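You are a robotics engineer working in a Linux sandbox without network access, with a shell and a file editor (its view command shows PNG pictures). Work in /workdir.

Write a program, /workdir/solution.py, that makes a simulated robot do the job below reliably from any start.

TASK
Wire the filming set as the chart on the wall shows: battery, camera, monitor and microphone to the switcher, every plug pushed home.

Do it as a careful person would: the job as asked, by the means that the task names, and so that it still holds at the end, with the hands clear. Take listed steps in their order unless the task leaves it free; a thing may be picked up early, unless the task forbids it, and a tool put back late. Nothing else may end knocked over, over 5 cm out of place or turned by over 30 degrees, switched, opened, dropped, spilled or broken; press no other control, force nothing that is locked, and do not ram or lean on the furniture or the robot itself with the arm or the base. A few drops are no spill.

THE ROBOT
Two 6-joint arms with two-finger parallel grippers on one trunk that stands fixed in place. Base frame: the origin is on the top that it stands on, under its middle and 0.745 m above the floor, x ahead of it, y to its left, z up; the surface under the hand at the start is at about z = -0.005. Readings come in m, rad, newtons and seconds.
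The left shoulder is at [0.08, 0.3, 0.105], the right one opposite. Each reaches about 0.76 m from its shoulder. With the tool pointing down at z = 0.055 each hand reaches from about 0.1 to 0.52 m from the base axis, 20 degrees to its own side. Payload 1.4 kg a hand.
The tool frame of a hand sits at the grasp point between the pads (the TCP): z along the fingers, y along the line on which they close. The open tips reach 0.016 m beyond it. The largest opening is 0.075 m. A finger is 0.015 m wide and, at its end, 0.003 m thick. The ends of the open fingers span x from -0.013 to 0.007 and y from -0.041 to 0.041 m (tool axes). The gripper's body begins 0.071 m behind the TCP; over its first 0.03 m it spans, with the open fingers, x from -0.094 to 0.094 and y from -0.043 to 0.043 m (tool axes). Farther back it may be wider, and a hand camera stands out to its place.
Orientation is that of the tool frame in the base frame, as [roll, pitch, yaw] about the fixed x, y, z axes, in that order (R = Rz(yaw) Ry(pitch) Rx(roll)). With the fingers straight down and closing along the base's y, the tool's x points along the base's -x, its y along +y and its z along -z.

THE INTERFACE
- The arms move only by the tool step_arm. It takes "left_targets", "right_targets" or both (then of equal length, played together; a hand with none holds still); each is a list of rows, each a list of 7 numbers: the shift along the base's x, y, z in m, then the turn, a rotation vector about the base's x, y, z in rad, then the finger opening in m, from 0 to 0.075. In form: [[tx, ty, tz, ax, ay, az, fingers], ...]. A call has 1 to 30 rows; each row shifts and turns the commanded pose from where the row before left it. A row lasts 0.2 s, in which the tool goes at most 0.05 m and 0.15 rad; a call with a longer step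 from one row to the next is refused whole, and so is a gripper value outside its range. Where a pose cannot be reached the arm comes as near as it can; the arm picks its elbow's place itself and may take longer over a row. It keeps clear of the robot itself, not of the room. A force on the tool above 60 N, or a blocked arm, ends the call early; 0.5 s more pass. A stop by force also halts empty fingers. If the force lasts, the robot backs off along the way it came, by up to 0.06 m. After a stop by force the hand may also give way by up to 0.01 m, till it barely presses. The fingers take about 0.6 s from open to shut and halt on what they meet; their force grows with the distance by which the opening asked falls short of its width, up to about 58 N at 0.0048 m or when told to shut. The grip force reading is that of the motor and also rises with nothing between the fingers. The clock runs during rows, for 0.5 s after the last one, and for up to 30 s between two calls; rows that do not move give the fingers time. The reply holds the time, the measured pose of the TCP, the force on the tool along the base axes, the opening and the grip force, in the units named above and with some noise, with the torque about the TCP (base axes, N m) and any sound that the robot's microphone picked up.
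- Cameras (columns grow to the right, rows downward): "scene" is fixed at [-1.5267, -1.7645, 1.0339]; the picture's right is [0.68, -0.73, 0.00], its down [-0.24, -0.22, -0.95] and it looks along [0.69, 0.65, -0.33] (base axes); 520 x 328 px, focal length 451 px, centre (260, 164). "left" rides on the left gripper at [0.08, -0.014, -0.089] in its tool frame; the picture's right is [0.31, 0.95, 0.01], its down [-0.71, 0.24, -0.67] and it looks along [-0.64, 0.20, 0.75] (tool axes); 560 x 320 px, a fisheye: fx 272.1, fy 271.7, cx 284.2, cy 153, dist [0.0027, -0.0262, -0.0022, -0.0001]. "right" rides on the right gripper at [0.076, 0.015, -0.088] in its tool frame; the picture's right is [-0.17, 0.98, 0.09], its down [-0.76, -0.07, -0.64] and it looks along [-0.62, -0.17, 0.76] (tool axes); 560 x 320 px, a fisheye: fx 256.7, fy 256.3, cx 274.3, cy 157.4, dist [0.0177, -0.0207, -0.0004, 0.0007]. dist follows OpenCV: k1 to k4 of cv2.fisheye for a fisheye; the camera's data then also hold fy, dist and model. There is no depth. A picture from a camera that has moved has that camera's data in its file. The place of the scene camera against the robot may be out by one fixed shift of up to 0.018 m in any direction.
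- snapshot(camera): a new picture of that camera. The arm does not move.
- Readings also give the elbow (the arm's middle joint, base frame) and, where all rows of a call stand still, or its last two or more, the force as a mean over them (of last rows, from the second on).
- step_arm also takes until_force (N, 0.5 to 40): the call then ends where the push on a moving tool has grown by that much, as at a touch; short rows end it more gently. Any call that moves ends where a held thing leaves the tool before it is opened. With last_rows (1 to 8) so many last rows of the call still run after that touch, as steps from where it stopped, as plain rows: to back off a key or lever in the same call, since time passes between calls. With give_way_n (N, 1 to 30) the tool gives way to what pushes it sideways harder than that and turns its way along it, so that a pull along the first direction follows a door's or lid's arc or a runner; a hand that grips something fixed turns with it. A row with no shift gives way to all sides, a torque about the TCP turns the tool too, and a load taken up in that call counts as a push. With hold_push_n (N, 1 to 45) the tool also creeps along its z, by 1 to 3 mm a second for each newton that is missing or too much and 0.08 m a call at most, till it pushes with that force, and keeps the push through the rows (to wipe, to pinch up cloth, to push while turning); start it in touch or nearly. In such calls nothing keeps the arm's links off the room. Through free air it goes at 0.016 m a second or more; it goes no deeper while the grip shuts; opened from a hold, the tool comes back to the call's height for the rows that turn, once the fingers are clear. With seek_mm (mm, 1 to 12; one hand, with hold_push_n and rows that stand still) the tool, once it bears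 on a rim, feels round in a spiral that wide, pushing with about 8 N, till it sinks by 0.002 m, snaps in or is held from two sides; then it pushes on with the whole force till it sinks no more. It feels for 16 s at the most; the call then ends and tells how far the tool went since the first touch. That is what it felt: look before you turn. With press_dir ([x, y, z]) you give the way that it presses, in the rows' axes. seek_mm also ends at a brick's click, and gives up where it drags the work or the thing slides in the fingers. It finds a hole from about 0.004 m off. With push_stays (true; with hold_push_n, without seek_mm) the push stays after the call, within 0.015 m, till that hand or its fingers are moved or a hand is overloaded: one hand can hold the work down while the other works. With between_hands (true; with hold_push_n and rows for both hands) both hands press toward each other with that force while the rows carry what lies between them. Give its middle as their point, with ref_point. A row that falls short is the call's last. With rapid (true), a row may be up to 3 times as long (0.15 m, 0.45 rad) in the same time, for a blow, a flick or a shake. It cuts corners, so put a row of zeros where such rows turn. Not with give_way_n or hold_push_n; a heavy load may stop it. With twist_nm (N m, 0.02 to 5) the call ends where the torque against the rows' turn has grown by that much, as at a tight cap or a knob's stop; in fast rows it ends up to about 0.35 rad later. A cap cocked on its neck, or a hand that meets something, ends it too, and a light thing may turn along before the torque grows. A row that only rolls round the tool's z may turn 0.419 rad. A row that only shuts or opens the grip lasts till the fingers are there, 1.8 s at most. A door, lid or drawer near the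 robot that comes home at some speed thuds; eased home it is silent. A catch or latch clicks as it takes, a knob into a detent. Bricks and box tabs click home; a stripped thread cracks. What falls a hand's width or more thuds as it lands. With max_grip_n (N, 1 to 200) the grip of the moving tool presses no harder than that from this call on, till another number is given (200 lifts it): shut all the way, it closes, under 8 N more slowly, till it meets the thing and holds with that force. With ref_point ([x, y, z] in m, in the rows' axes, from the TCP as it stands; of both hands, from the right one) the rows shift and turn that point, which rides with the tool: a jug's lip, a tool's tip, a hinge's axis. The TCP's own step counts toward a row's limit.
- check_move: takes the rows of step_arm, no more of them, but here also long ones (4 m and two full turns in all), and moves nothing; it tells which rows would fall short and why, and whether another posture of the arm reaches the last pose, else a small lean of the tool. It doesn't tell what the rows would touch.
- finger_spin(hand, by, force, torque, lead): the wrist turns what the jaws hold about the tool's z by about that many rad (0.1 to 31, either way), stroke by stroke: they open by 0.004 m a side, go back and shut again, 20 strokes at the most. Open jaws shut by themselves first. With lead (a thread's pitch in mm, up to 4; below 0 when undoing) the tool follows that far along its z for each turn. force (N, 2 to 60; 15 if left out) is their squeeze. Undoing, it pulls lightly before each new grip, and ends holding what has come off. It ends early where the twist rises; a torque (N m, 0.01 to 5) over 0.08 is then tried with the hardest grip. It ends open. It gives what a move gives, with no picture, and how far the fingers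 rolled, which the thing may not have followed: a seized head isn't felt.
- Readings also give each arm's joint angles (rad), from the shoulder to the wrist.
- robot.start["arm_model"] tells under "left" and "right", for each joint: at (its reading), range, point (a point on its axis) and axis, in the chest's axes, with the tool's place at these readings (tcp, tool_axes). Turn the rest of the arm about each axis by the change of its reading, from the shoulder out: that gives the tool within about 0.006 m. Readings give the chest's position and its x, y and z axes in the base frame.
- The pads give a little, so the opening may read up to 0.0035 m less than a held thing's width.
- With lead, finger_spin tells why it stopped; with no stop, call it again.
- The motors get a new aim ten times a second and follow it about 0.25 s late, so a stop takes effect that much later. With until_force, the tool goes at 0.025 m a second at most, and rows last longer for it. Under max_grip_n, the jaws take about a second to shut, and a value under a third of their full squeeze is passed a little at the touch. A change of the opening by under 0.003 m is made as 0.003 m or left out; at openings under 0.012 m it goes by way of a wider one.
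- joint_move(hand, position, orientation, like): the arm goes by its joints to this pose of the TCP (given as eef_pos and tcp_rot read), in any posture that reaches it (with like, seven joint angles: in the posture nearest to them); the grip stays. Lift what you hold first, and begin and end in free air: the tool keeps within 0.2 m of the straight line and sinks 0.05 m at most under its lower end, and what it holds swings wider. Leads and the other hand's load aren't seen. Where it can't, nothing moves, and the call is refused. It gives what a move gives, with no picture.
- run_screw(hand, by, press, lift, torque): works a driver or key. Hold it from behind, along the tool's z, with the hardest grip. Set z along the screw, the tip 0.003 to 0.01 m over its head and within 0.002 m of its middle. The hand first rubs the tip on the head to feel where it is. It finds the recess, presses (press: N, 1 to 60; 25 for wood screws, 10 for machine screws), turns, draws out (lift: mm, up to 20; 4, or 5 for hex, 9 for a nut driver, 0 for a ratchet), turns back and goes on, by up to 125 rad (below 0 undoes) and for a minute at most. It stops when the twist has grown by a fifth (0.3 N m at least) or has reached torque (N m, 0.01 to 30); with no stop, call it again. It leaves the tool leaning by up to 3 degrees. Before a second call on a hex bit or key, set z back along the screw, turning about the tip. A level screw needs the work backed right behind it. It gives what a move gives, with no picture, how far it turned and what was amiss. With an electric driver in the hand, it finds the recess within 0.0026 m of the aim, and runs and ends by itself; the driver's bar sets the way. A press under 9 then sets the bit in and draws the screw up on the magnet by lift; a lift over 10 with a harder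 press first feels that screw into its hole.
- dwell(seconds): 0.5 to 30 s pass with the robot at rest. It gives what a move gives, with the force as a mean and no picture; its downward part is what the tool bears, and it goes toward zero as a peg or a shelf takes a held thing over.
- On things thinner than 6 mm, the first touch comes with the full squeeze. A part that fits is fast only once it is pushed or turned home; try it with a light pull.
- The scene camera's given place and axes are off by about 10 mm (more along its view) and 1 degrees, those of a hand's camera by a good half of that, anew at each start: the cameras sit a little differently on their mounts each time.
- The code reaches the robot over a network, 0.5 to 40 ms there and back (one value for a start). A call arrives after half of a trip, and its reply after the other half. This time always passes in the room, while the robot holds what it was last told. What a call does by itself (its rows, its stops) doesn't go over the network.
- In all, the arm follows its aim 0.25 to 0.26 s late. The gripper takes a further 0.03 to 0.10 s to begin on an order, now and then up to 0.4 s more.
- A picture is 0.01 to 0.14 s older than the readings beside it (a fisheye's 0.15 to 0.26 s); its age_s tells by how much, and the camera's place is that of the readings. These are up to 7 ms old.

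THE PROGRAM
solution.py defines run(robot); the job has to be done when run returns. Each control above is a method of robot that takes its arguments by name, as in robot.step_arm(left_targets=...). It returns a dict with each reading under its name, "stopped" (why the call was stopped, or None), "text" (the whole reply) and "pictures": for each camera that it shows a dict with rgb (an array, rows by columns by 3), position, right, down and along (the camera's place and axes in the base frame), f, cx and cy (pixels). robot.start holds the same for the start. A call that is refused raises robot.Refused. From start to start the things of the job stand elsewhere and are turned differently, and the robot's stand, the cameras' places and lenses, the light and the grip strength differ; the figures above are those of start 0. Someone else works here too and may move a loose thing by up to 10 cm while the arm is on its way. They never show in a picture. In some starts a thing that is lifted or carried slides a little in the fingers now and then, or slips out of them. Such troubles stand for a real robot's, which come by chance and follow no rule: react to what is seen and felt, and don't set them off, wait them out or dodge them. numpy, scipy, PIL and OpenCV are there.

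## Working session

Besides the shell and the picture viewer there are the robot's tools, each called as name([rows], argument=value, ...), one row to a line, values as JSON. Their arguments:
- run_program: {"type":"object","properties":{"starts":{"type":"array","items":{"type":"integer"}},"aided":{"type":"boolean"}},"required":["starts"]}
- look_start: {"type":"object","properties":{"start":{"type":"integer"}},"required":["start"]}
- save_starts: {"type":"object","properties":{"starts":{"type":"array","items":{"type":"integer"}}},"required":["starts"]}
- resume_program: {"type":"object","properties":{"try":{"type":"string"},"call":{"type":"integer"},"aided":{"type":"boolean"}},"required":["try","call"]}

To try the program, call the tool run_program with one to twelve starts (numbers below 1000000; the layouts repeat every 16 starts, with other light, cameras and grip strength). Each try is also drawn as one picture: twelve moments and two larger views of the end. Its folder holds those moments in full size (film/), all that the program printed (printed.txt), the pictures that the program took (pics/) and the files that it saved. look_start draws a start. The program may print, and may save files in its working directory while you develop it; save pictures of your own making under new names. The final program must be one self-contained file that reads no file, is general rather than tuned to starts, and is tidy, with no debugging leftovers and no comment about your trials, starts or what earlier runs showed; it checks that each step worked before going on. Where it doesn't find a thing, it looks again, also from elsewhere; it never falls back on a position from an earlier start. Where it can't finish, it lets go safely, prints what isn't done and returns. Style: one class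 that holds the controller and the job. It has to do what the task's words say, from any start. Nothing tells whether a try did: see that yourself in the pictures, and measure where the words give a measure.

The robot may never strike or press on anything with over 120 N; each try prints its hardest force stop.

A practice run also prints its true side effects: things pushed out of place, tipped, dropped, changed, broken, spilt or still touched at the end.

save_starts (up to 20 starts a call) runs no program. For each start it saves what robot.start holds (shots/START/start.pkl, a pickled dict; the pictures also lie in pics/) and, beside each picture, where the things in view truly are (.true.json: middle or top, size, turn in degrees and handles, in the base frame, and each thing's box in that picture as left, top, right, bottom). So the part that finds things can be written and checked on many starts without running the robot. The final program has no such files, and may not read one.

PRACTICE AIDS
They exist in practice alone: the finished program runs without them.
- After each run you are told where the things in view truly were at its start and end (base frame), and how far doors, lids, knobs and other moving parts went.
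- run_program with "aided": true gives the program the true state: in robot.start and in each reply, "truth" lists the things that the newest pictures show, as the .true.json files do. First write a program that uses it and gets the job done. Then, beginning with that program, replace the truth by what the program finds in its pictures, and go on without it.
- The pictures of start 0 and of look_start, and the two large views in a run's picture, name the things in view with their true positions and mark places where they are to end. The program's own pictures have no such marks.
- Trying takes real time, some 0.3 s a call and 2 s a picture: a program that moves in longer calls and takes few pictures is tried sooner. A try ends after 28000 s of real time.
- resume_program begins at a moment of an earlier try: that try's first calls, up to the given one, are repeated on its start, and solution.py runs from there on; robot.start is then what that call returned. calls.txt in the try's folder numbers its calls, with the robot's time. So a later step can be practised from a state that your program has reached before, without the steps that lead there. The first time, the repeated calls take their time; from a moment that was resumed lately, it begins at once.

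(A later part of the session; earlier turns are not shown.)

```bash
cd /workdir; cat src/a_head.py src/b_motion.py
```

```text
"""Wire the filming set: battery, camera, monitor and microphone to the switcher."""
from collections import Counter
from functools import partial
from itertools import product
from types import SimpleNamespace as Record

import cv2
import numpy as np
from scipy.ndimage import grey_closing, grey_erosion
from scipy.spatial.transform import Rotation

UP = np.array([0.0, 0.0, 1.0])
SIDE = {'left': 1, 'right': -1}
OTHER = {'left': 'right', 'right': 'left'}

# The arms. A hand's position is that of its toe: the rear corner of the fingertips.
AXES = np.array([[0, 0, 1], [0, 1, 0], [0, 1, 0], [0, 1, 0], [-1, 0, 0], [0, 0, 1]], float)
TOE = np.array([0.0065, 0.0, 0.014])
LINKS = np.array([[0.02, 0, 0], [0, 0, 0.264], [-0.06, 0, 0.245], [0, 0, 0.0741], [0, 0, 0],
                  TOE + [0.0442, 0, 0.1662]])
LOWEST = np.array([-2.583, -1.536, 0.035, -1.536, -1.536, -2.059])
HIGHEST = np.array([2.583, 2.059, 3.054, 1.536, 1.536, 2.059])
STIFFNESS = np.array([170.0, 260.0, 260.0, 14.0, 14.0, 6.0])
# An arm's errors: six joint zeros, the camera's turn and shift on its mount, three sags, the foot's shift.
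NO_ERROR = np.zeros(18)
USUAL_ERROR = np.r_[np.zeros(12), 0.037, -0.04, 0.14, 0.002, 0, 0.003]
ERROR_SPREAD = np.r_[0.012, 0.012, 0.014, 0.04, 0.03, 0.035, [0.007] * 3, [0.005] * 3, 0.015, 0.04, 0.07, 0.003, 0.003, 0.004]
# The readings are about right in the middle of an arm's reach, so its foot makes up for the joint zeros.
FOOT_PER_ZERO = np.array([[0, -0.015, 0.24, 0.254, 0, 0], [-0.29, 0, 0, 0, -0.18, -0.05], [0, 0.27, 0.21, -0.05, 0, 0]])
WIDE = 0.075
PAD = np.array([-0.009, 0.0, -0.008])  # the middle of the pads, from the toe
# A fingertip's corners, from the toe: the toe, its outside, up the back, the front corner, up the front.
FINGERTIP = np.array([[0, 0, 0], [0, 2, 0], [0, 5.5, -22], [-13, 0, 0], [-22, 0, -12]]) / 1000
# Balls that cover a finger and the rest of the hand: x, y, z in the tool frame, radius (mm).
FINGER_BALLS = np.array([[5, 1.5, 13.5, 2.5], [-5, 1.5, 13.5, 2.5], [3, 3, -2, 4], [-17, 3, -2, 4],
                         [1, 6, -20, 6], [-29, 6, -20, 6], [-41, 8, -34, 8], [-4, 12, -50, 12],
                         [-30, 12, -46, 12], [-53, 11, -48, 11], [-68, 11, -59, 11]]) / 1000
HAND_BALLS = np.array([[-5, 35, -76, 16], [-5, -35, -76, 16], [-66, 35, -76, 16], [-66, -35, -76, 16],
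                       [-36, 35, -76, 16], [-36, -35, -76, 16], [-76, 0, -98, 20], [-44, 0, -110, 34],
                       [25, 0, -105, 16], [55, 0, -102, 16]]) / 1000
# The wider balls round the left hand's camera and rail that the robot won't let near its own arm.
GUARD_BALLS = np.array([[82, -21, -121, 21], [0, 53, -57, 10], [0, -53, -57, 10]]) / 1000

# The gear, in mm at nominal size, with the side on which to look for it first.
# Blocks: from and to behind the face, half width, height.
SOCKET_HEIGHT, DEPTH = 0.041, 0.122
GEAR = {
    'switcher': Record(side=0, width=254, name_size=11.7, blocks=[(0, 122, 127, 79)],
                       sockets=[(-103.5, 'power', '12 V', 11.7), (-62.1, 'video', 'IN 1', 11.7),
                                (-20.7, 'video', 'IN 2', 11.7), (20.7, 'video', 'OUT', 11.7),
                                (62.1, 'sound', 'MIC', 11.7), (103.5, 'sound', 'PHONES', 7.9)]),
    'battery': Record(side=1, width=80, name_size=11.7, blocks=[(0, 122, 40, 118), (20, 102, 8, 148)],
                      sockets=[(0, 'power', '12 V', 11.7)]),
    'camera': Record(side=1, width=94, name_size=11.7, blocks=[(0, 122, 47, 68), (0, 20, 20, 129), (20, 110, 42, 146)],
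                     sockets=[(0, 'video', 'VIDEO', 10.7)]),
    'monitor': Record(side=-1, width=100, name_size=11.7, blocks=[(0, 122, 50, 68), (35, 95, 78, 194)],
                      sockets=[(0, 'video', 'VIDEO', 10.7)]),
    'microphone': Record(side=-1, width=80, name_size=9.5, blocks=[(0, 122, 40, 68), (20, 110, 20, 210)],
                         sockets=[(0, 'sound', 'SOUND', 9.1)]),
}
# Where a piece can be lifted, in m: behind the face, height, width; and the hand's possible turns against it.
HANDLES = {'camera': (0.03, 0.118, 0.058, [0, 180]), 'battery': (0.062, 0.136, 0.011, [0, 180]),
           'microphone': (0.052, 0.168, 0.035, range(-90, 91, 15))}
LETTER_WIDTH = dict.fromkeys('ABCDHNRU', 0.722) | dict.fromkeys('EPSVXY', 0.667) | {
    'G': 0.778, 'I': 0.278, 'L': 0.611, 'M': 0.833, 'O': 0.778, 'T': 0.611, 'W': 0.944, '1': 0.556, '2': 0.556, ' ': 0.278}
DOTS = 8  # per mm, in the drawings of the faces

# The chart, in mm to the right of and below its first socket label: its bounds, and its texts with their x, y and size.
CHART = (-304, -96, 88, 192)
CHART_HEADINGS = [('LIVE AT SIX', -192, -73.5, 35.5), ('WIRING', 1, -74, 37), ('SWITCHER', 16.5, -32.5, 21.5)]
CHART_LABELS = [('12 V', 0, 0, 31), ('IN 1', -3, 34.5, 29), ('IN 2', -2, 69, 30), ('OUT', 1.5, 103.5, 30),
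                ('MIC', -2, 138, 30), ('PHONES', 23.5, 172.5, 25)]
CHART_NAMES = {'battery': 25, 'camera': 25, 'monitor': 25, 'microphone': 20}
# The batten that backs the gear: its middle, ahead and to the left of the chart's first label, and half its length.
BATTEN, BATTEN_HALF = np.array([-0.168, 0.068, 0.0]), 0.407

# The leads, in mm at nominal size: half sizes of a plug's body, the opening of fingers that hold it square,
# the length of its metal tip, and the mix of red, green and blue that brings out its colour.
LEADS = {
    'white': Record(kind='power', half=(13.5, 6.65, 6.65), grip=12, tip=8.5, tint=(0.33, 0.33, 0.33)),
    'red': Record(kind='video', half=(13.5, 9.85, 6.2), grip=19.1, tip=9, tint=(1.6, -2.1, 0.5)),
    'blue': Record(kind='video', half=(13.5, 9.85, 6.2), grip=19.1, tip=9, tint=(-0.9, -0.9, 1.8)),
    'yellow': Record(kind='sound', half=(13.5, 6.65, 6.65), grip=12, tip=28.5, tint=(-0.3, 2.0, -1.7)),
}
FLAT_SPREAD = np.array([0.008, 0.008, np.pi, 0, 0, 0])  # x, y, yaw, rise, roll and gap to the table of a loose plug
ASKEW_SPREAD = np.array([0.004, 0.004, 0.8, 0.3, 1.6, 0.025])  # the same where its cord holds it up
GRIP_POINT = np.array([-0.0085, 0.0, -0.005])  # the toe on a held plug, from the middle of its body
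TILTS = np.radians([37, 43, 32, 48])
FIRM_TILTS = np.radians([56, 52, 48, 43, 37, 32])  # the flatter the hand lies, the harder its wrist can push
ROLLS = np.radians([40, -40])  # of the hand about a round plug
STANDOFF = 0.038  # how far short of home a plug is first brought
SEAT_SPREAD = np.array([0.003, 0.0005, 0.0015, 0.015, 0.07, 0.01])  # shifts, yaw, rise and roll of a held plug
SLIP_SPREAD = np.array([0.007, 0.0005, 0.005, 0.015, 0.22, 0.01])  # the same after it has slipped
DEEP_SEAT = np.array([-0.014, 0, 0.008, 0, 0, 0])  # where a plug sits that was gripped while its cord held it up
LEAD_LENGTH, CORD_REACH = 0.46, 0.375
LANE = 0.23  # how far ahead the leads lie best: clear of both the robot and the gear
STEADY_PUSH, HARDEST_PUSH = 20, 40  # N; the arm bears more than the first only briefly
MOST_GIVE = 0.41  # rad; a joint that is held back by more counts as blocked
WIGGLE = 0.035 * np.array([[0, 0, 0], [0, 1, 0], [0, -1, 0], [0, 0, 1], [0, 0, -1], [0, 0, 0], [0, 0, 0]])
PROBES = [(0, 0), (0, 1.5), (0, -1.5), (1.5, 0), (-1.5, 0)]  # mm to the left and up

# Poses of the left hand for looking: x, y, z, yaw, tilt. The right hand takes their mirror images.
SURVEY = [(0.2, 0.3, 0.17, 5, 38), (0.19, 0.26, 0.16, -15, 8), (0.2, 0.1, 0.17, -35, 12),
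          (0.22, 0.12, 0.13, 15, 38), (0.23, 0.03, 0.13, -30, 40)]
LOOKOUTS = [(0.22, 0.1, 0.12, -15, 0), (0.22, 0.16, 0.12, -60, 0), (0.22, 0.2, 0.12, 20, -5),
            (0.22, 0.34, 0.12, -60, 8), (0.24, 0.34, 0.12, 65, 0)]
# Looks at the ends of the row, from before the switcher's face: how far to the hand's side, and yaw.
SIDE_LOOKS = [(0.27, 55), (0.42, -20), (0.52, -45), (0.15, 60), (0.36, 25), (0.2, 0), (0.05, -20)]
CHART_LOOKS = [(0.3, 0.2, 0.2, 0, 55), (0.3, 0.1, 0.22, -20, 65), (0.32, 0.0, 0.2, 10, 55)]
PARKED = (0.16, 0.38, 0.22, 35, 35)
# Close views for the calibration: which piece, counted from the hand's side; yaw, tilt, roll, height.
CLOSE_UPS = [(2, 0, 35, 25, 0.05), (2, 40, 25, -10, 0.06), (2, -50, 45, -20, 0.03), (1, 0, 30, -25, 0.05),
             (1, 30, 45, 10, 0.04), (0, 0, 35, 0, 0.05), (0, -30, 25, 20, 0.05)]


def turn(vector):
    """The rotation matrices of rotation vectors."""
    return Rotation.from_rotvec(np.reshape(vector, (-1, 3))).as_matrix().reshape(np.shape(vector) + (3,))


def turn_between(first, second):
    """The rotation vectors, in the base frame, that take one orientation to another."""
    return Rotation.from_matrix(second @ np.swapaxes(first, -1, -2)).as_rotvec()


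def ahead(yaw):
    return np.stack([np.cos(yaw), np.sin(yaw), 0.0 * yaw], -1)


def bearing(vectors):
    return np.arctan2(vectors[..., 1], vectors[..., 0])


def nearest(angle, other):
    """An angle, with so many full turns that it comes nearest to another."""
    return other + (angle - other + np.pi) % (2 * np.pi) - np.pi


def heading(yaw, rise=0.0, roll=0.0):
    """Axes (ahead, left, up) that head along yaw, rolled about that way and then raised."""
    return turn(np.multiply.outer(yaw, UP)) @ turn(np.multiply.outer(roll, [1, 0, 0])) @ turn(np.multiply.outer(rise, [0, -1, 0]))


def attitude(yaw, tilt, roll=0.0):
    """The orientation of a hand that heads along yaw with its fingers leaning forward by tilt."""
    return heading(yaw, tilt, roll) @ np.diag([-1.0, 1.0, -1.0])


def length(vectors):
    return np.linalg.norm(vectors, axis=-1)


def circle(count):
    angles = np.arange(count) * 2 * np.pi / count
    return np.stack([np.cos(angles), np.sin(angles)], -1)


def grid(*values):
    """All combinations of these values, one to a row."""
    return np.stack(np.meshgrid(*values, indexing='ij'), -1).reshape(-1, len(values))


def climb(score, start, spread, rounds=7, count=300):
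    """Random search for the best score, narrowing round the best trials. Returns the score and its place."""
    random = np.random.default_rng(0)
    trials = start + spread * random.uniform(-1, 1, (3 * count, len(spread)))
    for _ in range(rounds):
        scores = score(trials)
        best = trials[np.argsort(-scores)[:20]]
        steps = best[random.integers(20, size=count)] - best[random.integers(20, size=count)]
        trials = np.vstack([best, best[random.integers(8, size=count)] + steps * random.random((count, 1))])
    return scores.max(), best[0]


def fit(misses, start, prior, spread, tolerances):
    """Gauss-Newton fit near a prior. In each round, misses beyond that round's tolerance count less."""
    x = np.array(start, float)
    for tolerance in tolerances:
        miss = misses(x)
        slopes = np.array([misses(x + step) - miss for step in np.diag(spread) * 1e-3]) * 1e3
        weighted = slopes / (1 + (miss / tolerance) ** 2)
        x -= spread * np.linalg.solve(weighted @ slopes.T + np.eye(len(x)), weighted @ miss + (x - prior) / spread)
    return x


class Wirer:
    """Finds the gear and the leads with the hand cameras and plugs the leads in, one end at a time."""

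    def __init__(self, robot):
        self.robot = robot
        self.reading = robot.start
        self.snaps = self.pops = 0
        self.error = {hand: NO_ERROR for hand in SIDE}
        self.grip = {hand: min(0.075, robot.start[hand + '_opening']) for hand in SIDE}
        self.aim = {hand: self.motors(hand) for hand in SIDE}
        self.table, self.scale = -0.005, 1.0
        self.gear = {}
        self.batten = None
        self.seated = {}
        self.stuck = set()
        self.astray = set()
        self.tried = Counter()
        self.held = None
        self.roll = 1.1
        self.toes = []
        self.loops = np.zeros((0, 3))
        self.close_views = []
        self.mounts = {hand: self.mount(hand) for hand in SIDE}
        self.drawings = {name: self.draw_face(name) for name in GEAR}

    # ---------------------------------------------------------------- kinematics

    def foot(self, hand, error):
        error = self.error[hand] if error is None else error
        return [0.06, 0.3 * SIDE[hand], 0.105] + FOOT_PER_ZERO @ error[:6] + error[15:]

    def chain(self, hand, joints, error=None):
        """Toe position, tool orientation, and the joints' points and axes, for one posture or many."""
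        point = self.foot(hand, error) + np.zeros(joints.shape[:-1] + (1,))
        frame, points, axes = np.eye(3), [], []
        for i in range(6):
            frame = frame @ turn(joints[..., i, None] * AXES[i])
            points.append(point)
            axes.append(frame @ AXES[i])
            point = point + frame @ LINKS[i]
        return point, frame, np.stack(points, -2), np.stack(axes, -2)

    def posture(self, hand, toe, frame, error=None):
        """The joint angles for one pose or many; NaN where a pose is too far away."""
        wrist = toe - frame @ LINKS[5] - self.foot(hand, error)
        q1 = bearing(wrist)
        local = turn(-q1[..., None] * UP) @ frame
        pitch = np.arctan2(local[..., 0, 2], local[..., 2, 2]) % (2 * np.pi)
        out = length(wrist[..., :2]) - LINKS[0, 0] - LINKS[3, 2] * np.sin(pitch)
        high = wrist[..., 2] - LINKS[3, 2] * np.cos(pitch)
        upper, fore = length(LINKS[1]), length(LINKS[2])
        cosine = (out ** 2 + high ** 2 - upper ** 2 - fore ** 2) / (2 * upper * fore)
        bend = np.arccos(np.where(np.abs(cosine) <= 1, cosine, np.nan))
        q2 = np.arctan2(out, high) - np.arctan2(fore * np.sin(bend), upper + fore * np.cos(bend))
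        q3 = bend - np.arctan2(LINKS[2, 0], LINKS[2, 2])
        return np.stack([q1, q2, q3, pitch - q2 - q3, np.arcsin(np.clip(local[..., 1, 2], -1, 1)),
                         np.arctan2(local[..., 1, 0], local[..., 1, 1])], -1)

    def offsets(self, hand, joints, error=None):
        """By how much the joints truly differ from the motors' readings: zero errors and sag."""
        error = self.error[hand] if error is None else error
        _, frame, points, axes = self.chain(hand, joints)
        weight = points[..., 5:, :] + 0.05 * frame[..., None, :, 2]
        lever = np.sum(np.cross(weight - points, -UP) * axes, -1)
        return error[:6] + lever * np.r_[0, error[12], error[12], error[13], error[14], 0]

    def motors(self, hand):
        frame = Rotation.from_euler('xyz', self.reading[hand + '_tcp_rot']).as_matrix()
        return self.posture(hand, self.reading[hand + '_eef_pos'] + frame @ TOE, frame, NO_ERROR)

    def joints(self, hand):
        motors = self.motors(hand)
        return motors + self.offsets(hand, motors)

    def pose(self, hand):
        return self.chain(hand, self.joints(hand))[:2]

    def leeway(self, hand, joints):
        """How far (rad) postures stay from the joints' ends and from a stretched elbow."""
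        motors = joints - self.error[hand][:6]
        room = np.minimum(np.minimum(motors - LOWEST, HIGHEST - motors).min(-1), motors[..., 2] - 0.45)
        return np.nan_to_num(room, nan=-1.0)

    # ---------------------------------------------------------------- keeping clear

    def balls(self, hand, joints, opening):
        """Centres and radii of balls that cover the hand and the forearm."""
        toe, frame, points, axes = self.chain(hand, joints)
        finger = FINGER_BALLS + [0, opening / 2, 0, 0]
        own = np.vstack([finger, finger * [1, -1, 1, 1], HAND_BALLS, [0.088, -0.017 * SIDE[hand], -0.099, 0.016]])
        elbow, wrist, knuckle = points[..., 2, :], points[..., 3, :], points[..., 4, :]
        arm = [knuckle, knuckle + 0.05 * axes[..., 4, :]] + [wrist + t * (elbow - wrist) for t in np.linspace(0, 1, 5)]
        centres = toe[..., None, :] + (own[:, :3] - TOE) @ np.swapaxes(frame, -1, -2)
        return np.concatenate([centres, np.stack(arm, -2)], -2), np.r_[own[:, 3], [0.04] * 2, [0.05] * 5]

    def blocks(self, names):
        """Upright boxes round pieces of gear: middle, half sizes and yaw."""
        boxes = []
        for name in names:
            place = self.gear[name]
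            for front, back, half, top in np.array(GEAR[name].blocks) * self.scale / 1000:
                middle = np.r_[place[:2], self.table + top / 2] + ahead(place[3]) * (front + back) / 2
                boxes.append([*middle, (back - front) / 2, half, top / 2, place[3]])
        return boxes

    def obstacles(self, but=None):
        boxes = [[0, 0, 0.04, 0.045, 0.045, 0.06, 0], [-0.01, 0, 0.3, 0.025, 0.025, 0.3, 0]]
        for side in SIDE.values():
            boxes += [[0.06, 0.3 * side, 0, 0.038, 0.1, 0.02, 0], [0.068, 0.3 * side, 0.07, 0.044, 0.042, 0.08, 0]]
        for name, label in self.seated:
            yaw = self.gear[name][3]
            boxes += [[*(self.socket(name, label) - 0.02 * ahead(yaw)), 0.02, 0.01, 0.007, yaw]] * (name != but)
        return np.array(boxes + self.blocks(name for name in self.gear if name != but))

    @staticmethod
    def distances(points, boxes):
        """The distances from points to boxes; the last axis runs over the boxes."""
        d = points[..., None, :] - boxes[:, :3]
        cos, sin = np.cos(boxes[:, 6]), np.sin(boxes[:, 6])
        out = np.abs(np.stack([d[..., 0] * cos + d[..., 1] * sin, d[..., 1] * cos - d[..., 0] * sin, d[..., 2]], -1))
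        out -= boxes[:, 3:6]
        return length(np.maximum(out, 0)) + np.minimum(out.max(-1), 0)

    def own_gap(self, hand, joints):
        """How far the hand is from where the robot would hold it off its own upper arm, shoulder and foot."""
        toe, frame, points, _ = self.chain(hand, joints - self.error[hand][:6], NO_ERROR)
        guards = toe[..., None, :] + (GUARD_BALLS[:, :3] * [1, SIDE[hand], 1] - TOE) @ np.swapaxes(frame, -1, -2)
        arm = np.linspace(points[..., 1, :], points[..., 2, :], 12, axis=-2)
        base = np.array([[0.06, 0.3 * SIDE[hand], 0, *half, 0] for half in ([0, 0, 0.063], [0.038, 0.1, 0.02])])
        gaps = np.minimum(length(guards[..., None, :] - arm[..., None, :, :]).min(-1) - 0.045,
                          (self.distances(guards, base) - [0.062, 0.033]).min(-1))
        return (gaps - GUARD_BALLS[:, 3]).min(-1)

    def clearance(self, hand, joints, opening, but=None, other_arm=True):
        """The gap between the arm in these postures and the gear, the seated plugs and the robot."""
        centres, radii = self.balls(hand, joints, opening)
        gap = np.minimum((self.distances(centres, self.obstacles(but)).min(-1) - radii).min(-1), self.own_gap(hand, joints))
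        if other_arm:
            others, sizes = self.balls(OTHER[hand], self.joints(OTHER[hand]), self.grip[OTHER[hand]])
            gap = np.minimum(gap, (length(centres[..., None, :] - others) - sizes - radii[:, None]).min((-1, -2)) - 0.02)
        return gap

    # ---------------------------------------------------------------- moving

    def drive(self, hand, path, still=0, **options):
        """Send the motors through these angles, from where they were last told to be."""
        toes, frames, _, _ = self.chain(hand, np.vstack([self.aim[hand], *path]))
        tcps, steps = toes - frames @ TOE, []
        for i in range(len(path)):
            step = np.r_[tcps[i + 1] - tcps[i], turn_between(frames[i], frames[i + 1])]
            parts = int(max(length(step[:3]) / 0.049, length(step[3:]) / 0.148)) + 1
            steps += [step / parts] * parts
        rows = [[*map(float, step), float(self.grip[hand])] for step in steps + [[0] * 6] * still]
        for first in range(0, len(rows), 30):
            self.reading = self.robot.step_arm(**{hand + '_targets': rows[first:first + 30]}, **options)
            self.listen(self.reading)
            if self.reading['stopped']:
                self.aim[hand] = self.motors(hand)
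                return False
        if len(path):
            self.aim[hand] = path[-1]
        return True

    def listen(self, reply):
        """Count the sounds of plugs that snap home and that pop out."""
        self.snaps += str(reply.get('heard')).count('snap')
        self.pops += str(reply.get('heard')).count('pop')
        return reply

    def follow(self, hand, path, still=0, **options):
        """Move through free air along true joint angles."""
        self.aim[hand] = self.motors(hand)
        motors = path - self.offsets(hand, path - self.error[hand][:6])
        return self.drive(hand, np.clip(motors, LOWEST + 0.01, HIGHEST - 0.01), still, **options)

    def straight(self, hand, start, goal, step):
        """The postures on the toe's straight line between two postures, without the first."""
        (toe, end), (frame, last), _, _ = self.chain(hand, np.array([start, goal]))
        spin = turn_between(frame, last)
        count = int(max(length(end - toe) / step, length(spin) / 0.12)) + 1
        share = np.arange(1, count + 1)[:, None] / count
        return self.posture(hand, toe + share * (end - toe), turn(share * spin) @ frame)

    def swing(self, hand, start, goal, step):
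        """The postures between two postures as the joints turn evenly, without the first."""
        toes, frames, _, _ = self.chain(hand, np.linspace(start, goal, 11))
        count = int(10 * max(length(np.diff(toes, axis=0)).max() / step,
                             length(turn_between(frames[:-1], frames[1:])).max() / 0.12)) + 1
        return np.linspace(start, goal, count + 1)[1:]

    def route(self, hand, goal, step, tether=None):
        """A clear path to a posture, high above the leads. A tether (point, radius) keeps it within a cord's reach."""
        start, opening = self.joints(hand), max(self.grip[hand], self.reading[hand + '_opening'])
        ends = np.array([start, goal])
        toes, frames, _, _ = self.chain(hand, ends)
        stake, reach = tether or (toes[0], np.inf)
        reach = max(reach, length(toes - stake).max())
        end_gaps = self.clearance(hand, ends, opening)
        end_room = min(0.03, self.leeway(hand, ends).min() - 0.005)
        if end_gaps[1] < -0.002 and self.clearance(hand, goal, self.grip[hand]) < -0.002:
            return None

        def clear(path):
            if self.leeway(hand, path).min() < end_room or np.abs(np.diff(path, axis=0)).max(initial=0) > 0.5:
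                return False
            way = self.chain(hand, path)[0]
            if length(way - stake).max() > reach + 0.005:
                return False
            spans = length((way[:, None] - toes)[..., :2])
            centres, radii = self.balls(hand, path, opening)
            floor = np.minimum(self.table + 0.06, (toes[:, 2] - 0.02 + 0.3 * np.maximum(spans - 0.04, 0)).min(1))
            wanted = np.minimum(0.02, (end_gaps - 0.003 + 0.1 * spans).min(1))
            return np.all((centres[..., 2] - radii).min(1) > floor) and np.all(self.clearance(hand, path, opening) > wanted)

        lift = np.clip(self.table + 0.1 - toes[:, 2:], 0, 0.5 * length(toes[1, :2] - toes[0, :2]))
        tops = toes + lift * (0.5 * UP - 0.6 * frames[..., 2]) - stake
        raised = self.posture(hand, stake + tops * np.minimum(1, reach / length(tops))[:, None], frames)
        raised = np.where(self.leeway(hand, raised)[:, None] > end_room, raised, ends)
        random = np.random.default_rng(0)
        for attempt in range(400):
            spread, leg = 0.1 + attempt / 600, self.swing if attempt else self.straight
            stops = [start, raised[0], raised[1], goal]
            if attempt > 1:
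                stops[1:3] = [start + (goal - start) * share + random.normal([0, -spread, 0, 0, 0, 0], spread)
                              for share in ([0.5], [0.1, 0.9])[attempt % 2]]
            if clear(path := np.vstack([leg(hand, a, b, step) for a, b in zip(stops, stops[1:])])):
                return path
        return None

    def travel(self, hand, toe, frame, step=0.04, tether=None, still=1):
        """Go to a pose round whatever is in the way. Tells whether the hand got there."""
        goal = self.posture(hand, np.asarray(toe, float), frame)
        path = self.route(hand, goal, step, tether) if self.leeway(hand, goal) > 0 else None
        return path is not None and self.follow(hand, path, still) and length(self.pose(hand)[0] - toe) < 0.025

    def shift(self, hand, toe, frame, step=0.02, still=0, **options):
        """Go straight to a pose nearby, as far as the arm reaches. Tells whether the hand got there."""
        goal = self.posture(hand, np.asarray(toe, float), frame)
        if np.isnan(goal).any():
            return False
        path = self.straight(hand, self.joints(hand), goal, step)
        return not np.isnan(path).any() and self.follow(hand, path, still, **options)

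    def settle(self, hand, toe, frame, tolerance=0.0005, tries=5):
        """Correct the hand's pose until the soft joints have truly brought it there. Tells whether it came close."""
        for _ in range(tries):
            if length(self.pose(hand)[0] - toe) < tolerance:
                break
            if not self.shift(hand, toe, frame, still=1):
                return False
        return length(self.pose(hand)[0] - toe) < 0.005

    def room(self, hand, toes, frames, opening, but=None):
        """The gap that the arm has round it in these poses; below zero where it can't take them."""
        joints = self.posture(hand, toes, frames)
        leeway = self.leeway(hand, joints)
        gap = self.clearance(hand, np.nan_to_num(joints), opening, but, other_arm=False)
        return np.minimum(gap, (leeway - 0.01) * 0.2)

    def fingers(self, hand, opening):
        self.grip[hand] = opening
        self.drive(hand, [], still=2)
        return self.reading[hand + '_opening']

    def plugged(self, name):
        """The sockets of a piece of gear that have a plug in them."""
        return [socket for socket in self.seated if socket[0] == name]

    def socket(self, name, label):
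        place = self.gear[name]
        across = next(socket[0] for socket in GEAR[name].sockets if socket[2] == label)
        return place[:3] + ahead(place[3] - np.pi / 2) * across * self.scale / 1000
```

```bash
cd /workdir; cat src/c_faces.py src/h_job.py src/z_main.py
```

```text
    # ---------------------------------------------------------------- cameras

    @staticmethod
    def camera_axes(picture):
        return Rotation.from_matrix(np.stack([picture['right'], picture['down'], picture['along']], 1)).as_matrix()

    def mount(self, hand):
        """Where a camera is said to sit on its hand."""
        picture, (toe, frame) = self.robot.start['pictures'][hand], self.pose(hand)
        return (picture['position'] - toe) @ frame, frame.T @ self.camera_axes(picture)

    def look(self, hand):
        picture = self.listen(self.robot.snapshot(camera=hand))['pictures'][hand]
        offset, axes = self.mounts[hand]
        frame = self.camera_axes(picture) @ axes.T
        rgb = cv2.GaussianBlur(np.asarray(picture['rgb'], np.float32), (0, 0), 0.5)
        return Record(hand=hand, rgb=rgb, grey=rgb.min(2), opening=self.reading[hand + '_opening'],
                      motors=self.posture(hand, picture['position'] - frame @ offset, frame, NO_ERROR),
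                      focal=np.array([picture['f'], picture['fy']]), centre=np.array([picture['cx'], picture['cy']]),
                      bend=np.r_[picture['dist'][::-1], 1], marks={}, paints={}, others={},
                      other_arm=self.balls(OTHER[hand], self.joints(OTHER[hand]), self.grip[OTHER[hand]]))

    def eye(self, view, error=None):
        """The true place and axes of the camera that took a view."""
        error = self.error[view.hand] if error is None else error
        toe, frame, _, _ = self.chain(view.hand, view.motors + self.offsets(view.hand, view.motors, error), error)
        offset, axes = self.eye_on_hand(view.hand, error)
        return toe + frame @ offset, frame @ axes

    def eye_on_hand(self, hand, error=None):
        error = self.error[hand] if error is None else error
        return self.mounts[hand][0] + error[9:12], turn(error[6:9]) @ self.mounts[hand][1]

    @staticmethod
    def project(view, eye, points):
        local = (points - eye[0]) @ eye[1]
        aside = np.hypot(local[..., 0], local[..., 1]) + 1e-12
        angle = np.arctan2(aside, local[..., 2])
        return view.centre + view.focal * local[..., :2] * (angle * np.polyval(view.bend, angle ** 2) / aside)[..., None]

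    @staticmethod
    def rays(view, eye, pixels):
        flat = (pixels - view.centre) / view.focal
        angle = radius = length(flat) + 1e-12
        for _ in range(8):
            angle = np.minimum(radius / np.polyval(view.bend, angle ** 2), 1.6)
        return np.concatenate([flat * (np.sin(angle) / radius)[..., None], np.cos(angle)[..., None]], -1) @ eye[1].T

    @staticmethod
    def sample(image, pixels):
        rows = pixels.astype(np.float32).reshape(len(pixels), -1, 2)
        return cv2.remap(image, rows, None, cv2.INTER_CUBIC).reshape(pixels.shape[:-1] + image.shape[2:])

    # ---------------------------------------------------------------- finding the gear by its printed faces

    @staticmethod
    def draw_text(sheet, text, x, y, size, ink):
        """Write text centred on (x, y), all in mm. Returns where each letter begins and ends."""
        x -= size * sum(LETTER_WIDTH[letter] for letter in text) / 2
        stroke, spans = 0.135 * size, []
        for letter in text:
            width = LETTER_WIDTH[letter] * size
            if letter != ' ':
                rows, columns = np.nonzero(cv2.putText(np.zeros((200, 200), np.uint8), letter, (20, 170), 0, 5, 255))
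                inner = width - stroke - size * (0.02 if letter in 'AVWYT' else 0.11)
                xs = x + width / 2 + (columns - (columns.min() + columns.max()) / 2) / max(np.ptp(columns), 1) * inner
                ys = y + (rows - (rows.min() + rows.max()) / 2) / np.ptp(rows) * (0.7 * size - stroke)
                for dot in zip(xs * DOTS, ys * DOTS):
                    cv2.circle(sheet, (int(dot[0]), int(dot[1])), int(stroke * DOTS / 2), ink, -1)
                spans.append((x, x + width))
            x += width
        return np.array(spans)

    def draw_face(self, name):
        """A drawing of a face, centred on its row of sockets, and its landmarks: x, y, half width, half height."""
        gear, middle = GEAR[name], GEAR[name].width // 2 + 20
        sheet, marks = np.zeros((100 * DOTS, 2 * middle * DOTS), np.float32), []
        x, y = np.meshgrid((np.arange(sheet.shape[1]) + 0.5) / DOTS - middle, (np.arange(100 * DOTS) + 0.5) / DOTS - 50)
        texts = [(name.upper(), 0, 24.5, gear.name_size, 0.55)]
        for across, kind, label, size in gear.sockets:
            half = 12 if kind == 'video' else 8
            hole = ((np.abs(x - across) < 7.3) & (np.abs(y) < 2.8) if kind == 'video'
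                    else np.hypot(x - across, y) < (3 if kind == 'power' else 3.5))
            sheet[(np.abs(x - across) < half) & (np.abs(y) < 8) & ~hole] = 0.8
            marks.append((across, 0, half + 2.5, 10.5))
            texts.append((label, across, -15.8, size, 1.0))
        for text, across, down, size, ink in texts:
            spans = self.draw_text(sheet, text, middle + across, 50 + down, size, ink) - middle
            marks += [((part[0, 0] + part[-1, 1]) / 2, down, (part[-1, 1] - part[0, 0]) / 2 + 0.5, 0.35 * size + 2)
                      for part in np.array_split(spans, len(spans) // 2)]
        return Record(sheet=cv2.resize(sheet, None, fx=2 / DOTS, fy=2 / DOTS, interpolation=cv2.INTER_AREA),
                      marks=np.array(marks), middle=middle)

    def on_face(self, place, x, y, scale=None):
        """Base points of a face's points, x to the right and y down (mm)."""
        x, y = np.asarray(x)[..., None], np.asarray(y)[..., None]
        return place[:3] + (scale or self.scale) / 1000 * (x * ahead(place[3] - np.pi / 2) - y * UP)

    def match_marks(self, view, eye, name, place, reach):
        """Find a face's landmarks within reach (mm) of where they should be: x, y, column, row, score."""
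        drawing, found, slack = self.drawings[name], [], int(2 * reach)
        x, y = np.meshgrid(np.arange(0.25 - drawing.middle, drawing.middle, 0.5), np.arange(-49.75, 50, 0.5))
        pixels = self.project(view, eye, self.on_face(place, x, y))
        image, mid = self.sample(view.grey, pixels), 2 * drawing.middle
        blur = np.minimum(6, 1 / length(pixels[[100, 101], [mid + 1, mid]] - pixels[100, mid]))
        model = cv2.GaussianBlur(drawing.sheet, (0, 0), sigmaX=blur[0], sigmaY=blur[1])
        for across, down, half_x, half_y in drawing.marks:
            x0, x1 = int(mid + 2 * (across - half_x)), int(mid + 2 * (across + half_x)) + 1
            y0, y1 = int(100 + 2 * (down - half_y)), int(100 + 2 * (down + half_y)) + 1
            score = cv2.matchTemplate(image[y0 - slack:y1 + slack, x0 - slack:x1 + slack], model[y0:y1, x0:x1],
                                      cv2.TM_CCOEFF_NORMED)
            _, best, _, (i, j) = cv2.minMaxLoc(score)
            if best > 0.75 and 0 < min(i, j) and max(i, j) < 2 * slack:
                di, dj = ((b - a) / (2 * (2 * best - a - b) + 1e-9)
                          for a, b in (score[j, [i - 1, i + 1]], score[[j - 1, j + 1], i]))
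                point = self.on_face(place, across + (i + di - slack) / 2, down + (j + dj - slack) / 2)
                found.append([across, down, *self.project(view, eye, point), best])
        return np.reshape(found, (-1, 5))

    def read_face(self, view, name, place):
        """The landmarks of a face that shows about where place puts it, and its place by them; or None."""
        eye = first = self.eye(view)
        to_face = place[:3] - eye[0]
        if (length(to_face) > 0.48 or to_face @ ahead(place[3]) < 0.4 * length(to_face)
                or to_face @ eye[1][:, 2] < 0.4 * length(to_face)):
            return None

        def moved(change):
            spin = turn(change[:3])
            return place[:3] - spin @ to_face + change[3:], spin @ first[1]

        def misses(change):
            return self.project(view, moved(change), self.on_face(place, *marks[:, :2].T)) - marks[:, 2:4]

        change = np.zeros(6)
        for reach in (5, 4, 2.5, 2):
            marks = self.match_marks(view, eye, name, place, reach)
            if len(marks) < 3:
                return None
            change = fit(lambda c: misses(c).ravel() / 0.3, change, 0, np.r_[0.04, 0.04, 0.2, [0.02] * 3], (20, 6, 2, 2))
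            eye = moved(change)
        marks = marks[length(misses(change)) < 1.2]
        if len(marks) < 4 or np.ptp(marks[:, 1]) < 10:
            return None
        return marks, place - np.r_[change[3:], change[2]]

    @staticmethod
    def detail(image):
        """The fine detail of an image, with strong contrasts evened out."""
        image = cv2.GaussianBlur(image, (0, 0), 0.7) - cv2.GaussianBlur(image, (0, 0), 4)
        return image / np.sqrt(cv2.GaussianBlur(image ** 2, (0, 0), 8) + 25)

    def search_faces(self, view, names):
        """Scan upright planes of all bearings and distances for faces. Returns the best guesses for each."""
        eye, models, guesses = self.eye(view), {}, {name: [] for name in names}
        for name in names:
            sheet, mid = cv2.GaussianBlur(self.drawings[name].sheet, (0, 0), 2), 2 * self.drawings[name].middle
            models[name] = self.detail(cv2.resize(sheet[1:199, mid - 99:mid + 99], (66, 66), interpolation=cv2.INTER_AREA))[18:55, 9:57]
        for yaw in np.radians(np.arange(-105, 106, 15)):
            for distance in 0.11 * 1.09 ** np.arange(16):
                half = min(1900 * distance, 1000 * np.sqrt(0.47 ** 2 - distance ** 2))
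                plane = np.r_[(eye[0] + distance * ahead(yaw))[:2], self.table + SOCKET_HEIGHT, yaw]
                xs, ys = np.arange(-half, half, 1.5), np.arange(-62, 73, 1.5)
                xs = xs[np.all(np.abs(self.project(view, eye, self.on_face(plane, xs, 0)) - view.centre) < [280, 190], 1)]
                if len(xs) < 50:
                    continue
                image = self.detail(self.sample(view.grey, self.project(view, eye, self.on_face(plane, *np.meshgrid(xs, ys)))))
                energy = np.sqrt(cv2.matchTemplate(image ** 2 + 0.02, np.ones((37, 48), np.float32), cv2.TM_CCORR))
                for name, model in models.items():
                    scores = cv2.matchTemplate(image, model / np.linalg.norm(model), cv2.TM_CCORR) / energy
                    _, score, _, (i, j) = cv2.minMaxLoc(scores)
                    guesses[name].append([score, *self.on_face(plane, xs[i] + 35.25, ys[j] + 21.75), yaw])
        return {name: [np.array(guess[1:]) for guess in sorted(rows, reverse=True)[:4] if guess[0] > 0.45]
                for name, rows in guesses.items()}

    def discover(self, views, names):
        """Search views for these pieces of gear; a face goes to the piece whose drawing fits it best."""
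        sightings = []
        for view in views:
            for name, guesses in self.search_faces(view, names).items():
                for marks, place in filter(None, (self.read_face(view, name, guess) for guess in guesses)):
                    sightings.append((marks[:, 4].sum() / len(self.drawings[name].marks), name, place))
        found = []
        for quality, name, place in sorted(sightings, key=lambda sighting: -sighting[0]):
            others = self.blocks(other for other in self.gear if other in found or other not in names)
            taken = others and self.distances(place[:3] + 0.05 * ahead(place[3]), np.array(others)).min() < 0.015
            known = name == 'switcher' or self.plugged(name) and length((place - self.gear[name])[:2]) < 0.25
            if name not in found and not taken and quality > (0.55 if known else 0.7):
                self.gear[name] = place
                found.append(name)
        return found

    def find_toes(self, hand, views):
        """The pixels of the open fingers' toes: where the fingertips' edges show in all these views."""
        views = [view for view in views if view.hand == hand]
        slopes = np.array([np.gradient(np.log(view.rgb.mean(2) + 10))[::-1] for view in views])
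        toes = []
        for side in (1, -1):
            corners = self.project(views[0], self.eye_on_hand(hand), (FINGERTIP + [0, WIDE / 2, 0]) * [1, side, 1])
            left, top = corners[0].astype(int) - 60
            score = np.zeros((120, 120), np.float32)
            for a, b in corners[[[0, 1], [1, 2], [0, 3], [3, 4]]] - corners[0]:
                across = np.array([b[1] - a[1], a[0] - b[0]]) / length(b - a)
                edge = np.mean(np.tensordot(across, slopes, (0, 1)) ** 2 / (np.sum(slopes ** 2, 1) + 0.05 ** 2) ** 0.7, 0)
                for point in np.linspace(a, b, int(length(b - a)) + 2):
                    score += cv2.getRectSubPix(edge.astype(np.float32), (120, 120), point + [left + 59.5, top + 59.5])
            best = cv2.minMaxLoc(cv2.resize(score, None, fx=4, fy=4, interpolation=cv2.INTER_CUBIC))[3]
            toes.append((np.array(best) - 1.5) / 4 + [left, top])
        return np.array(toes)

    def calibrate(self, views):
        """Fit the arms' and cameras' errors, the gear's places and the scale to all landmarks in these views."""
        for view in views:
            for name, place in self.gear.items():
                if name not in view.marks and (reading := self.track(view, name, place)):
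                    view.marks[name] = reading[0]
        views, names = [view for view in views if view.marks], list(self.gear)
        places = np.ravel([self.gear[name][[0, 1, 3]] for name in names])

        def unpack(x):
            return (dict(zip(SIDE, x[:36].reshape(2, 18))),
                    {name: np.r_[a, b, x[36], yaw] for name, (a, b, yaw) in zip(names, x[38:].reshape(-1, 3))})

        def misses(x):
            (errors, gear), rows = unpack(x), []
            for view in views:
                eye = self.eye(view, errors[view.hand])
                for name, marks in view.marks.items():
                    rows.append(self.project(view, eye, self.on_face(gear[name], *marks[:, :2].T, x[37])) - marks[:, 2:4])
            for view, toes in self.toes:
                tips = np.array([[0, WIDE / 2, 0], [0, -WIDE / 2, 0]])
                rows.append(self.project(view, self.eye_on_hand(view.hand, errors[view.hand]), tips) - toes)
            return np.concatenate(rows).ravel() / 0.7

        x = fit(misses, np.r_[*self.error.values(), self.table + SOCKET_HEIGHT * self.scale, self.scale, places],
                np.r_[USUAL_ERROR, USUAL_ERROR, 0.036, 1, places],
                np.r_[ERROR_SPREAD, ERROR_SPREAD, 0.01, 0.05, [0.1, 0.1, 1] * len(names)], (100, 20, 5, 2, 1.5, 1.5))
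        self.error, self.gear = unpack(x)
        self.table, self.scale = x[36] - SOCKET_HEIGHT * x[37], x[37]

    def track(self, view, name, place):
        """Read a face that stands within a few centimetres of place."""
        eye, drawing = self.eye(view), self.drawings[name]
        xs, ys = np.arange(-drawing.middle - 29.5, drawing.middle + 30), np.arange(-69.5, 70)
        image = self.detail(self.sample(view.grey, self.project(view, eye, self.on_face(place, *np.meshgrid(xs, ys)))))
        model = self.detail(cv2.resize(drawing.sheet, None, fx=0.5, fy=0.5, interpolation=cv2.INTER_AREA))
        i, j = cv2.minMaxLoc(cv2.matchTemplate(image, cv2.GaussianBlur(model, (0, 0), 1)[26:-16, 22:-22], cv2.TM_CCORR))[3]
        reading = self.read_face(view, name, np.r_[self.on_face(place, i - 52, j - 46), place[3]])
        return reading if reading and len(reading[0]) > 0.35 * len(drawing.marks) else None

    # ---------------------------------------------------------------- the job

    def watch(self, view):
        """Bring the places of the gear up to date from a view. Returns the names of the pieces that showed."""
        readings = {name: reading for name, place in self.gear.items() if (reading := self.track(view, name, place))}
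        for name, (_, place) in readings.items():
            self.gear[name] = np.r_[place[:2], self.table + SOCKET_HEIGHT * self.scale, place[3]]
        return set(readings)

    def look_for(self, names):
        """Look along the row, on their usual side first, till these pieces of gear are found. Returns the views."""
        views, row, names, self.astray = [], self.gear['switcher'], set(names), self.astray - set(names)
        for unusual, hand, (aside, yaw) in product((False, True), SIDE, SIDE_LOOKS[::-1 if 'switcher' in names else 1]):
            toe = row[:3] + heading(row[3]) @ [-0.15, SIDE[hand] * aside, 0.11]
            if (any((GEAR[name].side == -SIDE[hand]) == unusual for name in names)
                    and (view := self.look_at(hand, toe, attitude(row[3] + SIDE[hand] * np.radians(yaw), 0.5)))):
                views.append(view)
                names -= set(filter(self.plugged, self.watch(view)))
                names -= set(names and self.discover([view], sorted(names)))
        return views

    def survey(self):
        """Find the gear, and calibrate the arms and their cameras on it. Returns the views; none without the switcher."""
        for hand in SIDE:
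            self.grip[hand] = WIDE
            self.shift(hand, self.pose(hand)[0] + [-0.01, 0, 0.06], attitude(0.0, 0.25))
            self.shift(hand, *self.mirrored(hand, *SURVEY[0]), step=0.04)
        views = [self.look_from(hand, pose) for hand in SIDE for pose in SURVEY]
        self.toes = [(views[i * len(SURVEY)], self.find_toes(hand, views)) for i, hand in enumerate(SIDE)]
        self.discover(views, list(GEAR))
        for hand, pose in product(SIDE, LOOKOUTS):
            if 'switcher' not in self.gear:
                views.append(self.look_from(hand, pose))
                self.discover(views[-1:], ['switcher'])
        if 'switcher' not in self.gear:
            return []
        self.calibrate(views)
        for name in GEAR:
            views += self.look_for({name} - set(self.gear))
        for hand, side in SIDE.items():
            near = sorted(self.gear, key=lambda name: -side * self.gear[name][1])
            for index, yaw, tilt, roll, up in CLOSE_UPS:
                place = self.gear[near[min(index, len(near) - 1)]]
                yaw = place[3] + side * np.radians(yaw)
                frame = attitude(yaw, np.radians(tilt), side * np.radians(roll))
                toes = place[:3] + up * UP - np.array([[0.07], [0.1], [0.13]]) * ahead(yaw)
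                toes = toes[self.room(hand, toes, frame, WIDE) > 0.02]
                if len(toes) and (view := self.look_at(hand, toes[0], frame)):
                    views.append(view)
        self.calibrate(views)
        return views

    def find_links(self, views):
        """The pairs of sockets that the chart joins, looking at it from more places while a line can't be read."""
        chart = self.read_chart(views)
        for hand in SIDE:
            if len(set(chart.values())) < len(CHART_NAMES):
                views = views + [self.look_from(hand, pose) for pose in CHART_LOOKS]
                chart |= self.read_chart(views)
        return [((name, GEAR[name].sockets[0][2]), ('switcher', label)) for name, label in chart.items() if name in self.gear]

    def open_links(self, links):
        """For each lead that isn't wired yet, the links that it may make."""
        found = {}
        for colour, lead in LEADS.items():
            for link in links:
                ends = {self.seated.get(socket) for socket in link}
                if (ends == {colour, None} or ends == {None} and colour not in self.seated.values()
                        and GEAR[link[0][0]].sockets[0][1] == lead.kind):
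                    found.setdefault(colour, []).append(link)
        return found

    def moves(self, views, plug, socket):
        """What could be done with a loose plug: grasps that lead to its socket, to a better place, or out into the open."""
        moves, ways = [], grid([0, np.pi], [0.05, 0.55])
        rests, places = self.resting_places(views, plug, socket, plug.rolled), [plug.place] * plug.seen
        for hand, roll, tilt in self.hands_for(socket, plug.colour):
            for grasp in self.grasps(views, plug, hand, grid([0, -0.15, 0.15], [tilt]), places)[:1]:
                grasp.kind, grasp.goals, grasp.way, grasp.roll = 'plug', [], grasp.way * [0, 1], roll
                grasp.cost += 4 * self.coils(grasp, self.socket(*socket), self.gear[socket[0]][3]) + 3 * plug.rolled
                moves.append(grasp)
        for hand in SIDE:
            grasps = self.grasps(views, plug, hand, ways, [*places, *plug.cord[1::2]])
            for grasp in {(*grasp.way, np.ceil(grasp.spot[3] / 0.1)): grasp for grasp in grasps[::-1]}.values():
                for kind, (cost, goals) in (('lay', self.destination(grasp, *rests)), ('haul', self.haul(grasp))):
                    moves += [Record(**vars(grasp) | dict(kind=kind, goals=goals, cost=grasp.cost + cost + 1.5))] * len(goals)
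        # A cord that seems to reach its socket too soon has been followed wrongly where it crosses itself.
        if (tether := self.tether(plug.colour)) and self.apart(tether[0], plug.cord[:18]) < 0.05:
            for move in moves:
                move.cost += 8 * move.on_cord
        return moves

    def choices(self, views, plugs, link):
        """The moves for a lead's loose plugs, each with its socket and what it costs."""
        sockets, choices = sorted(link, key=lambda socket: self.socket(*socket)[1]), []
        lefts = [plug.place[1] + 0.15 * np.sin(plug.place[2]) for plug in plugs]
        for plug, other, left in zip(plugs, plugs[::-1], lefts):
            plug.far_end = np.vstack([plug.place, plug.cord])[-1, :2] if other is plug else other.place[:2]
            # The left end goes to the left socket, so that the stiff cord is never doubled back.
            end = int(left > (plug.far_end[1] if other is plug else np.mean(lefts)))
            end = 1 - end if sockets[end] in self.seated else end
            socket, plug.side = sockets[end], 2 * end - 1
            cost = 2 * length(self.socket(*socket)[:2] - plug.place[:2]) + 2 * (not self.backed(socket[0]))
            cost += 5 * (socket != link[0] and link[0] not in self.seated)
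            folding = 25 * max(0.3 - length(self.socket(*socket)[:2] - plug.far_end), 0) * (other is not plug)
            for move in self.moves(views, plug, socket):
                ways_out = self.ways_out(move)
                move.cost += cost + folding * (move.kind == 'plug') + (15 * length(ways_out[0]) if len(ways_out) else 7)
                move.socket = socket
                choices.append(move)
        handy = any(choice.kind != 'haul' and choice.cost < 10 for choice in choices)
        for choice in choices:
            choice.cost += 6 * (handy and choice.kind == 'haul')
        return choices

    def drawback(self, views, plugs, colour, link):
        """What it costs to begin on a link with this lead while the others still lie about."""
        others = [plug for other in plugs if other != colour for plug in plugs[other]]
        if self.anchor(colour) or not others or not plugs[colour]:
            return 0
        middle = np.mean([plug.place[:2] for plug in plugs[colour]], 0)
        # Leads on top and near the gear go first, before others are dragged along or looped over them.
        cost = 13 * any(self.buried(views, plug, others) for plug in plugs[colour])
        cost += 100 * (min((self.batten[:2] - middle) @ ahead(self.batten[3])[:2], 0.42) - DEPTH)
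        cost += 80 * np.clip(0.05 - self.apart(np.array([plug.place for plug in others]), self.usual_loop(link)), 0, 0.025).sum()
        if twins := [plug.place[1] for plug in others if LEADS[plug.colour].kind == LEADS[colour].kind]:
            cost += 20 * max(0, (np.mean(twins) - middle[1]) * np.sign((self.socket(*link[0]) - self.socket(*link[1]))[1]))
        return cost

    def carry_out(self, choice, views):
        """Pick a plug up and take it to its socket or its new place."""
        hand, plug, grasp = choice.hand, choice.plug, self.take(choice, views)
        if not grasp or not choice.goals and self.plug_in(hand, choice.socket, choice.roll):
            return
        goals = choice.goals + [(grasp.toe, grasp.frame, ahead(grasp.spot[2]))]
        if LEADS[plug.colour].kind == 'video' and 0.01 < self.reading[hand + '_opening'] < 0.018 * self.scale:
            # A flat plug that is held on edge is drawn out and rolled on to its face, one way and next time the other.
            self.roll, rests = -self.roll, self.resting_places(views, plug, choice.socket, taut=True)
            goals = sum((self.destination(choice, *rests, roll)[1] for roll in (self.roll, -self.roll, 0)), []) + goals
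        self.lay_down(hand, goals)

    def check_seats(self):
        """After a plug was heard to pop out, try the seated ones till it is found; the other end of the last lead first."""
        for socket in sorted(self.seated, key=lambda socket: self.seated[socket] != self.held.colour):
            if self.pops > 0:
                self.astray.add(socket[0])
                self.pops -= self.press_home(socket)
        self.pops = 0

    def set_gear(self, views):
        """Put one piece of gear that doesn't stand square at the batten right. Tells whether there was one."""
        for name in GEAR:
            if name not in self.gear or self.tried[name] >= 3:
                continue
            place, sockets = self.gear[name], self.plugged(name)
            amiss = self.run_out(place) > 0.04 if sockets else not self.backed(name)
            if name not in HANDLES and not sockets and self.run_out(place) > 0.03:
                self.shove(name)
            elif name not in HANDLES and sockets and amiss:
                self.press_home(min(sockets, key=lambda socket: length(self.socket(*socket) - place[:3])))
            elif name in HANDLES and amiss and (stands := self.stands(name, views)):
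                self.straighten(stands[0])
            else:
                continue
            self.tried[name] += 1
            self.astray.add(name)
            return True
        return False

    def take_stock(self, leads, thorough):
        """Find the loose plugs, the wired cords, and gear that has been moved or that its cord may have dragged."""
        self.look_for(self.astray)
        self.astray = set(filter(self.plugged, self.gear))
        plugs, views = self.search(leads, thorough)
        views += self.look_for(self.astray)[:2] + self.close_views
        self.find_loops(views)
        return plugs, views

    def advance(self, leads, thorough):
        """Look round and do the most promising thing for these leads. Tells whether there was any."""
        (plugs, views), choices = self.take_stock(leads, thorough), []
        while self.set_gear(views):
            views = self.close_views = []
            plugs, views = self.take_stock(leads, thorough)
        for colour, link in ((colour, link) for colour in leads for link in leads[colour]):
            drawback = self.drawback(views, plugs, colour, link)
            for choice in self.choices(views, plugs[colour], link):
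                key = len(self.seated), colour, choice.socket, choice.kind, choice.on_cord, choice.hand
                choice.keys = key[:4], key
                choice.cost += drawback + 1.25 * sum(self.tried[key] for key in choice.keys)
                choices.append(choice)
        if choices:
            choice = min(choices, key=lambda choice: choice.cost)
            self.tried.update(choice.keys)
            self.carry_out(choice, views)
            if choice.socket in self.stuck:
                self.press_home(choice.socket)
        self.check_seats()
        return bool(choices)

    def wire(self, links):
        """Work on till all links are made or nothing helps, finishing a lead before beginning the next."""
        fruitless, most, at_a_loss = 0, 0, False
        while (leads := self.open_links(links)) and fruitless < 20:
            begun = {colour: leads[colour] for colour in leads if self.anchor(colour)}
            at_a_loss = not self.advance(begun if begun and fruitless < 10 else leads, at_a_loss or fruitless % 4 == 3)
            fruitless = 0 if len(self.seated) > most else fruitless + 1 + 2 * at_a_loss
            most = max(most, len(self.seated))
        for socket in list(self.stuck):
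            self.press_home(socket)

    def run(self):
        links = []
        try:
            if views := self.survey():
                links = self.find_links(views)
                self.wire(links)
        except self.robot.Refused as refusal:
            print('The robot refused a call:', refusal)
        for hand in SIDE:
            if self.held and self.holds(hand):
                self.lay_down(hand, [])
            self.park(hand)
        wired = [link[0][0] for link in links if all(socket in self.seated and socket not in self.stuck for socket in link)]
        for name in CHART_NAMES:
            if name not in wired:
                print(f'Not done: the {name} is not wired to the switcher.')


def run(robot):
    Wirer(robot).run()
```

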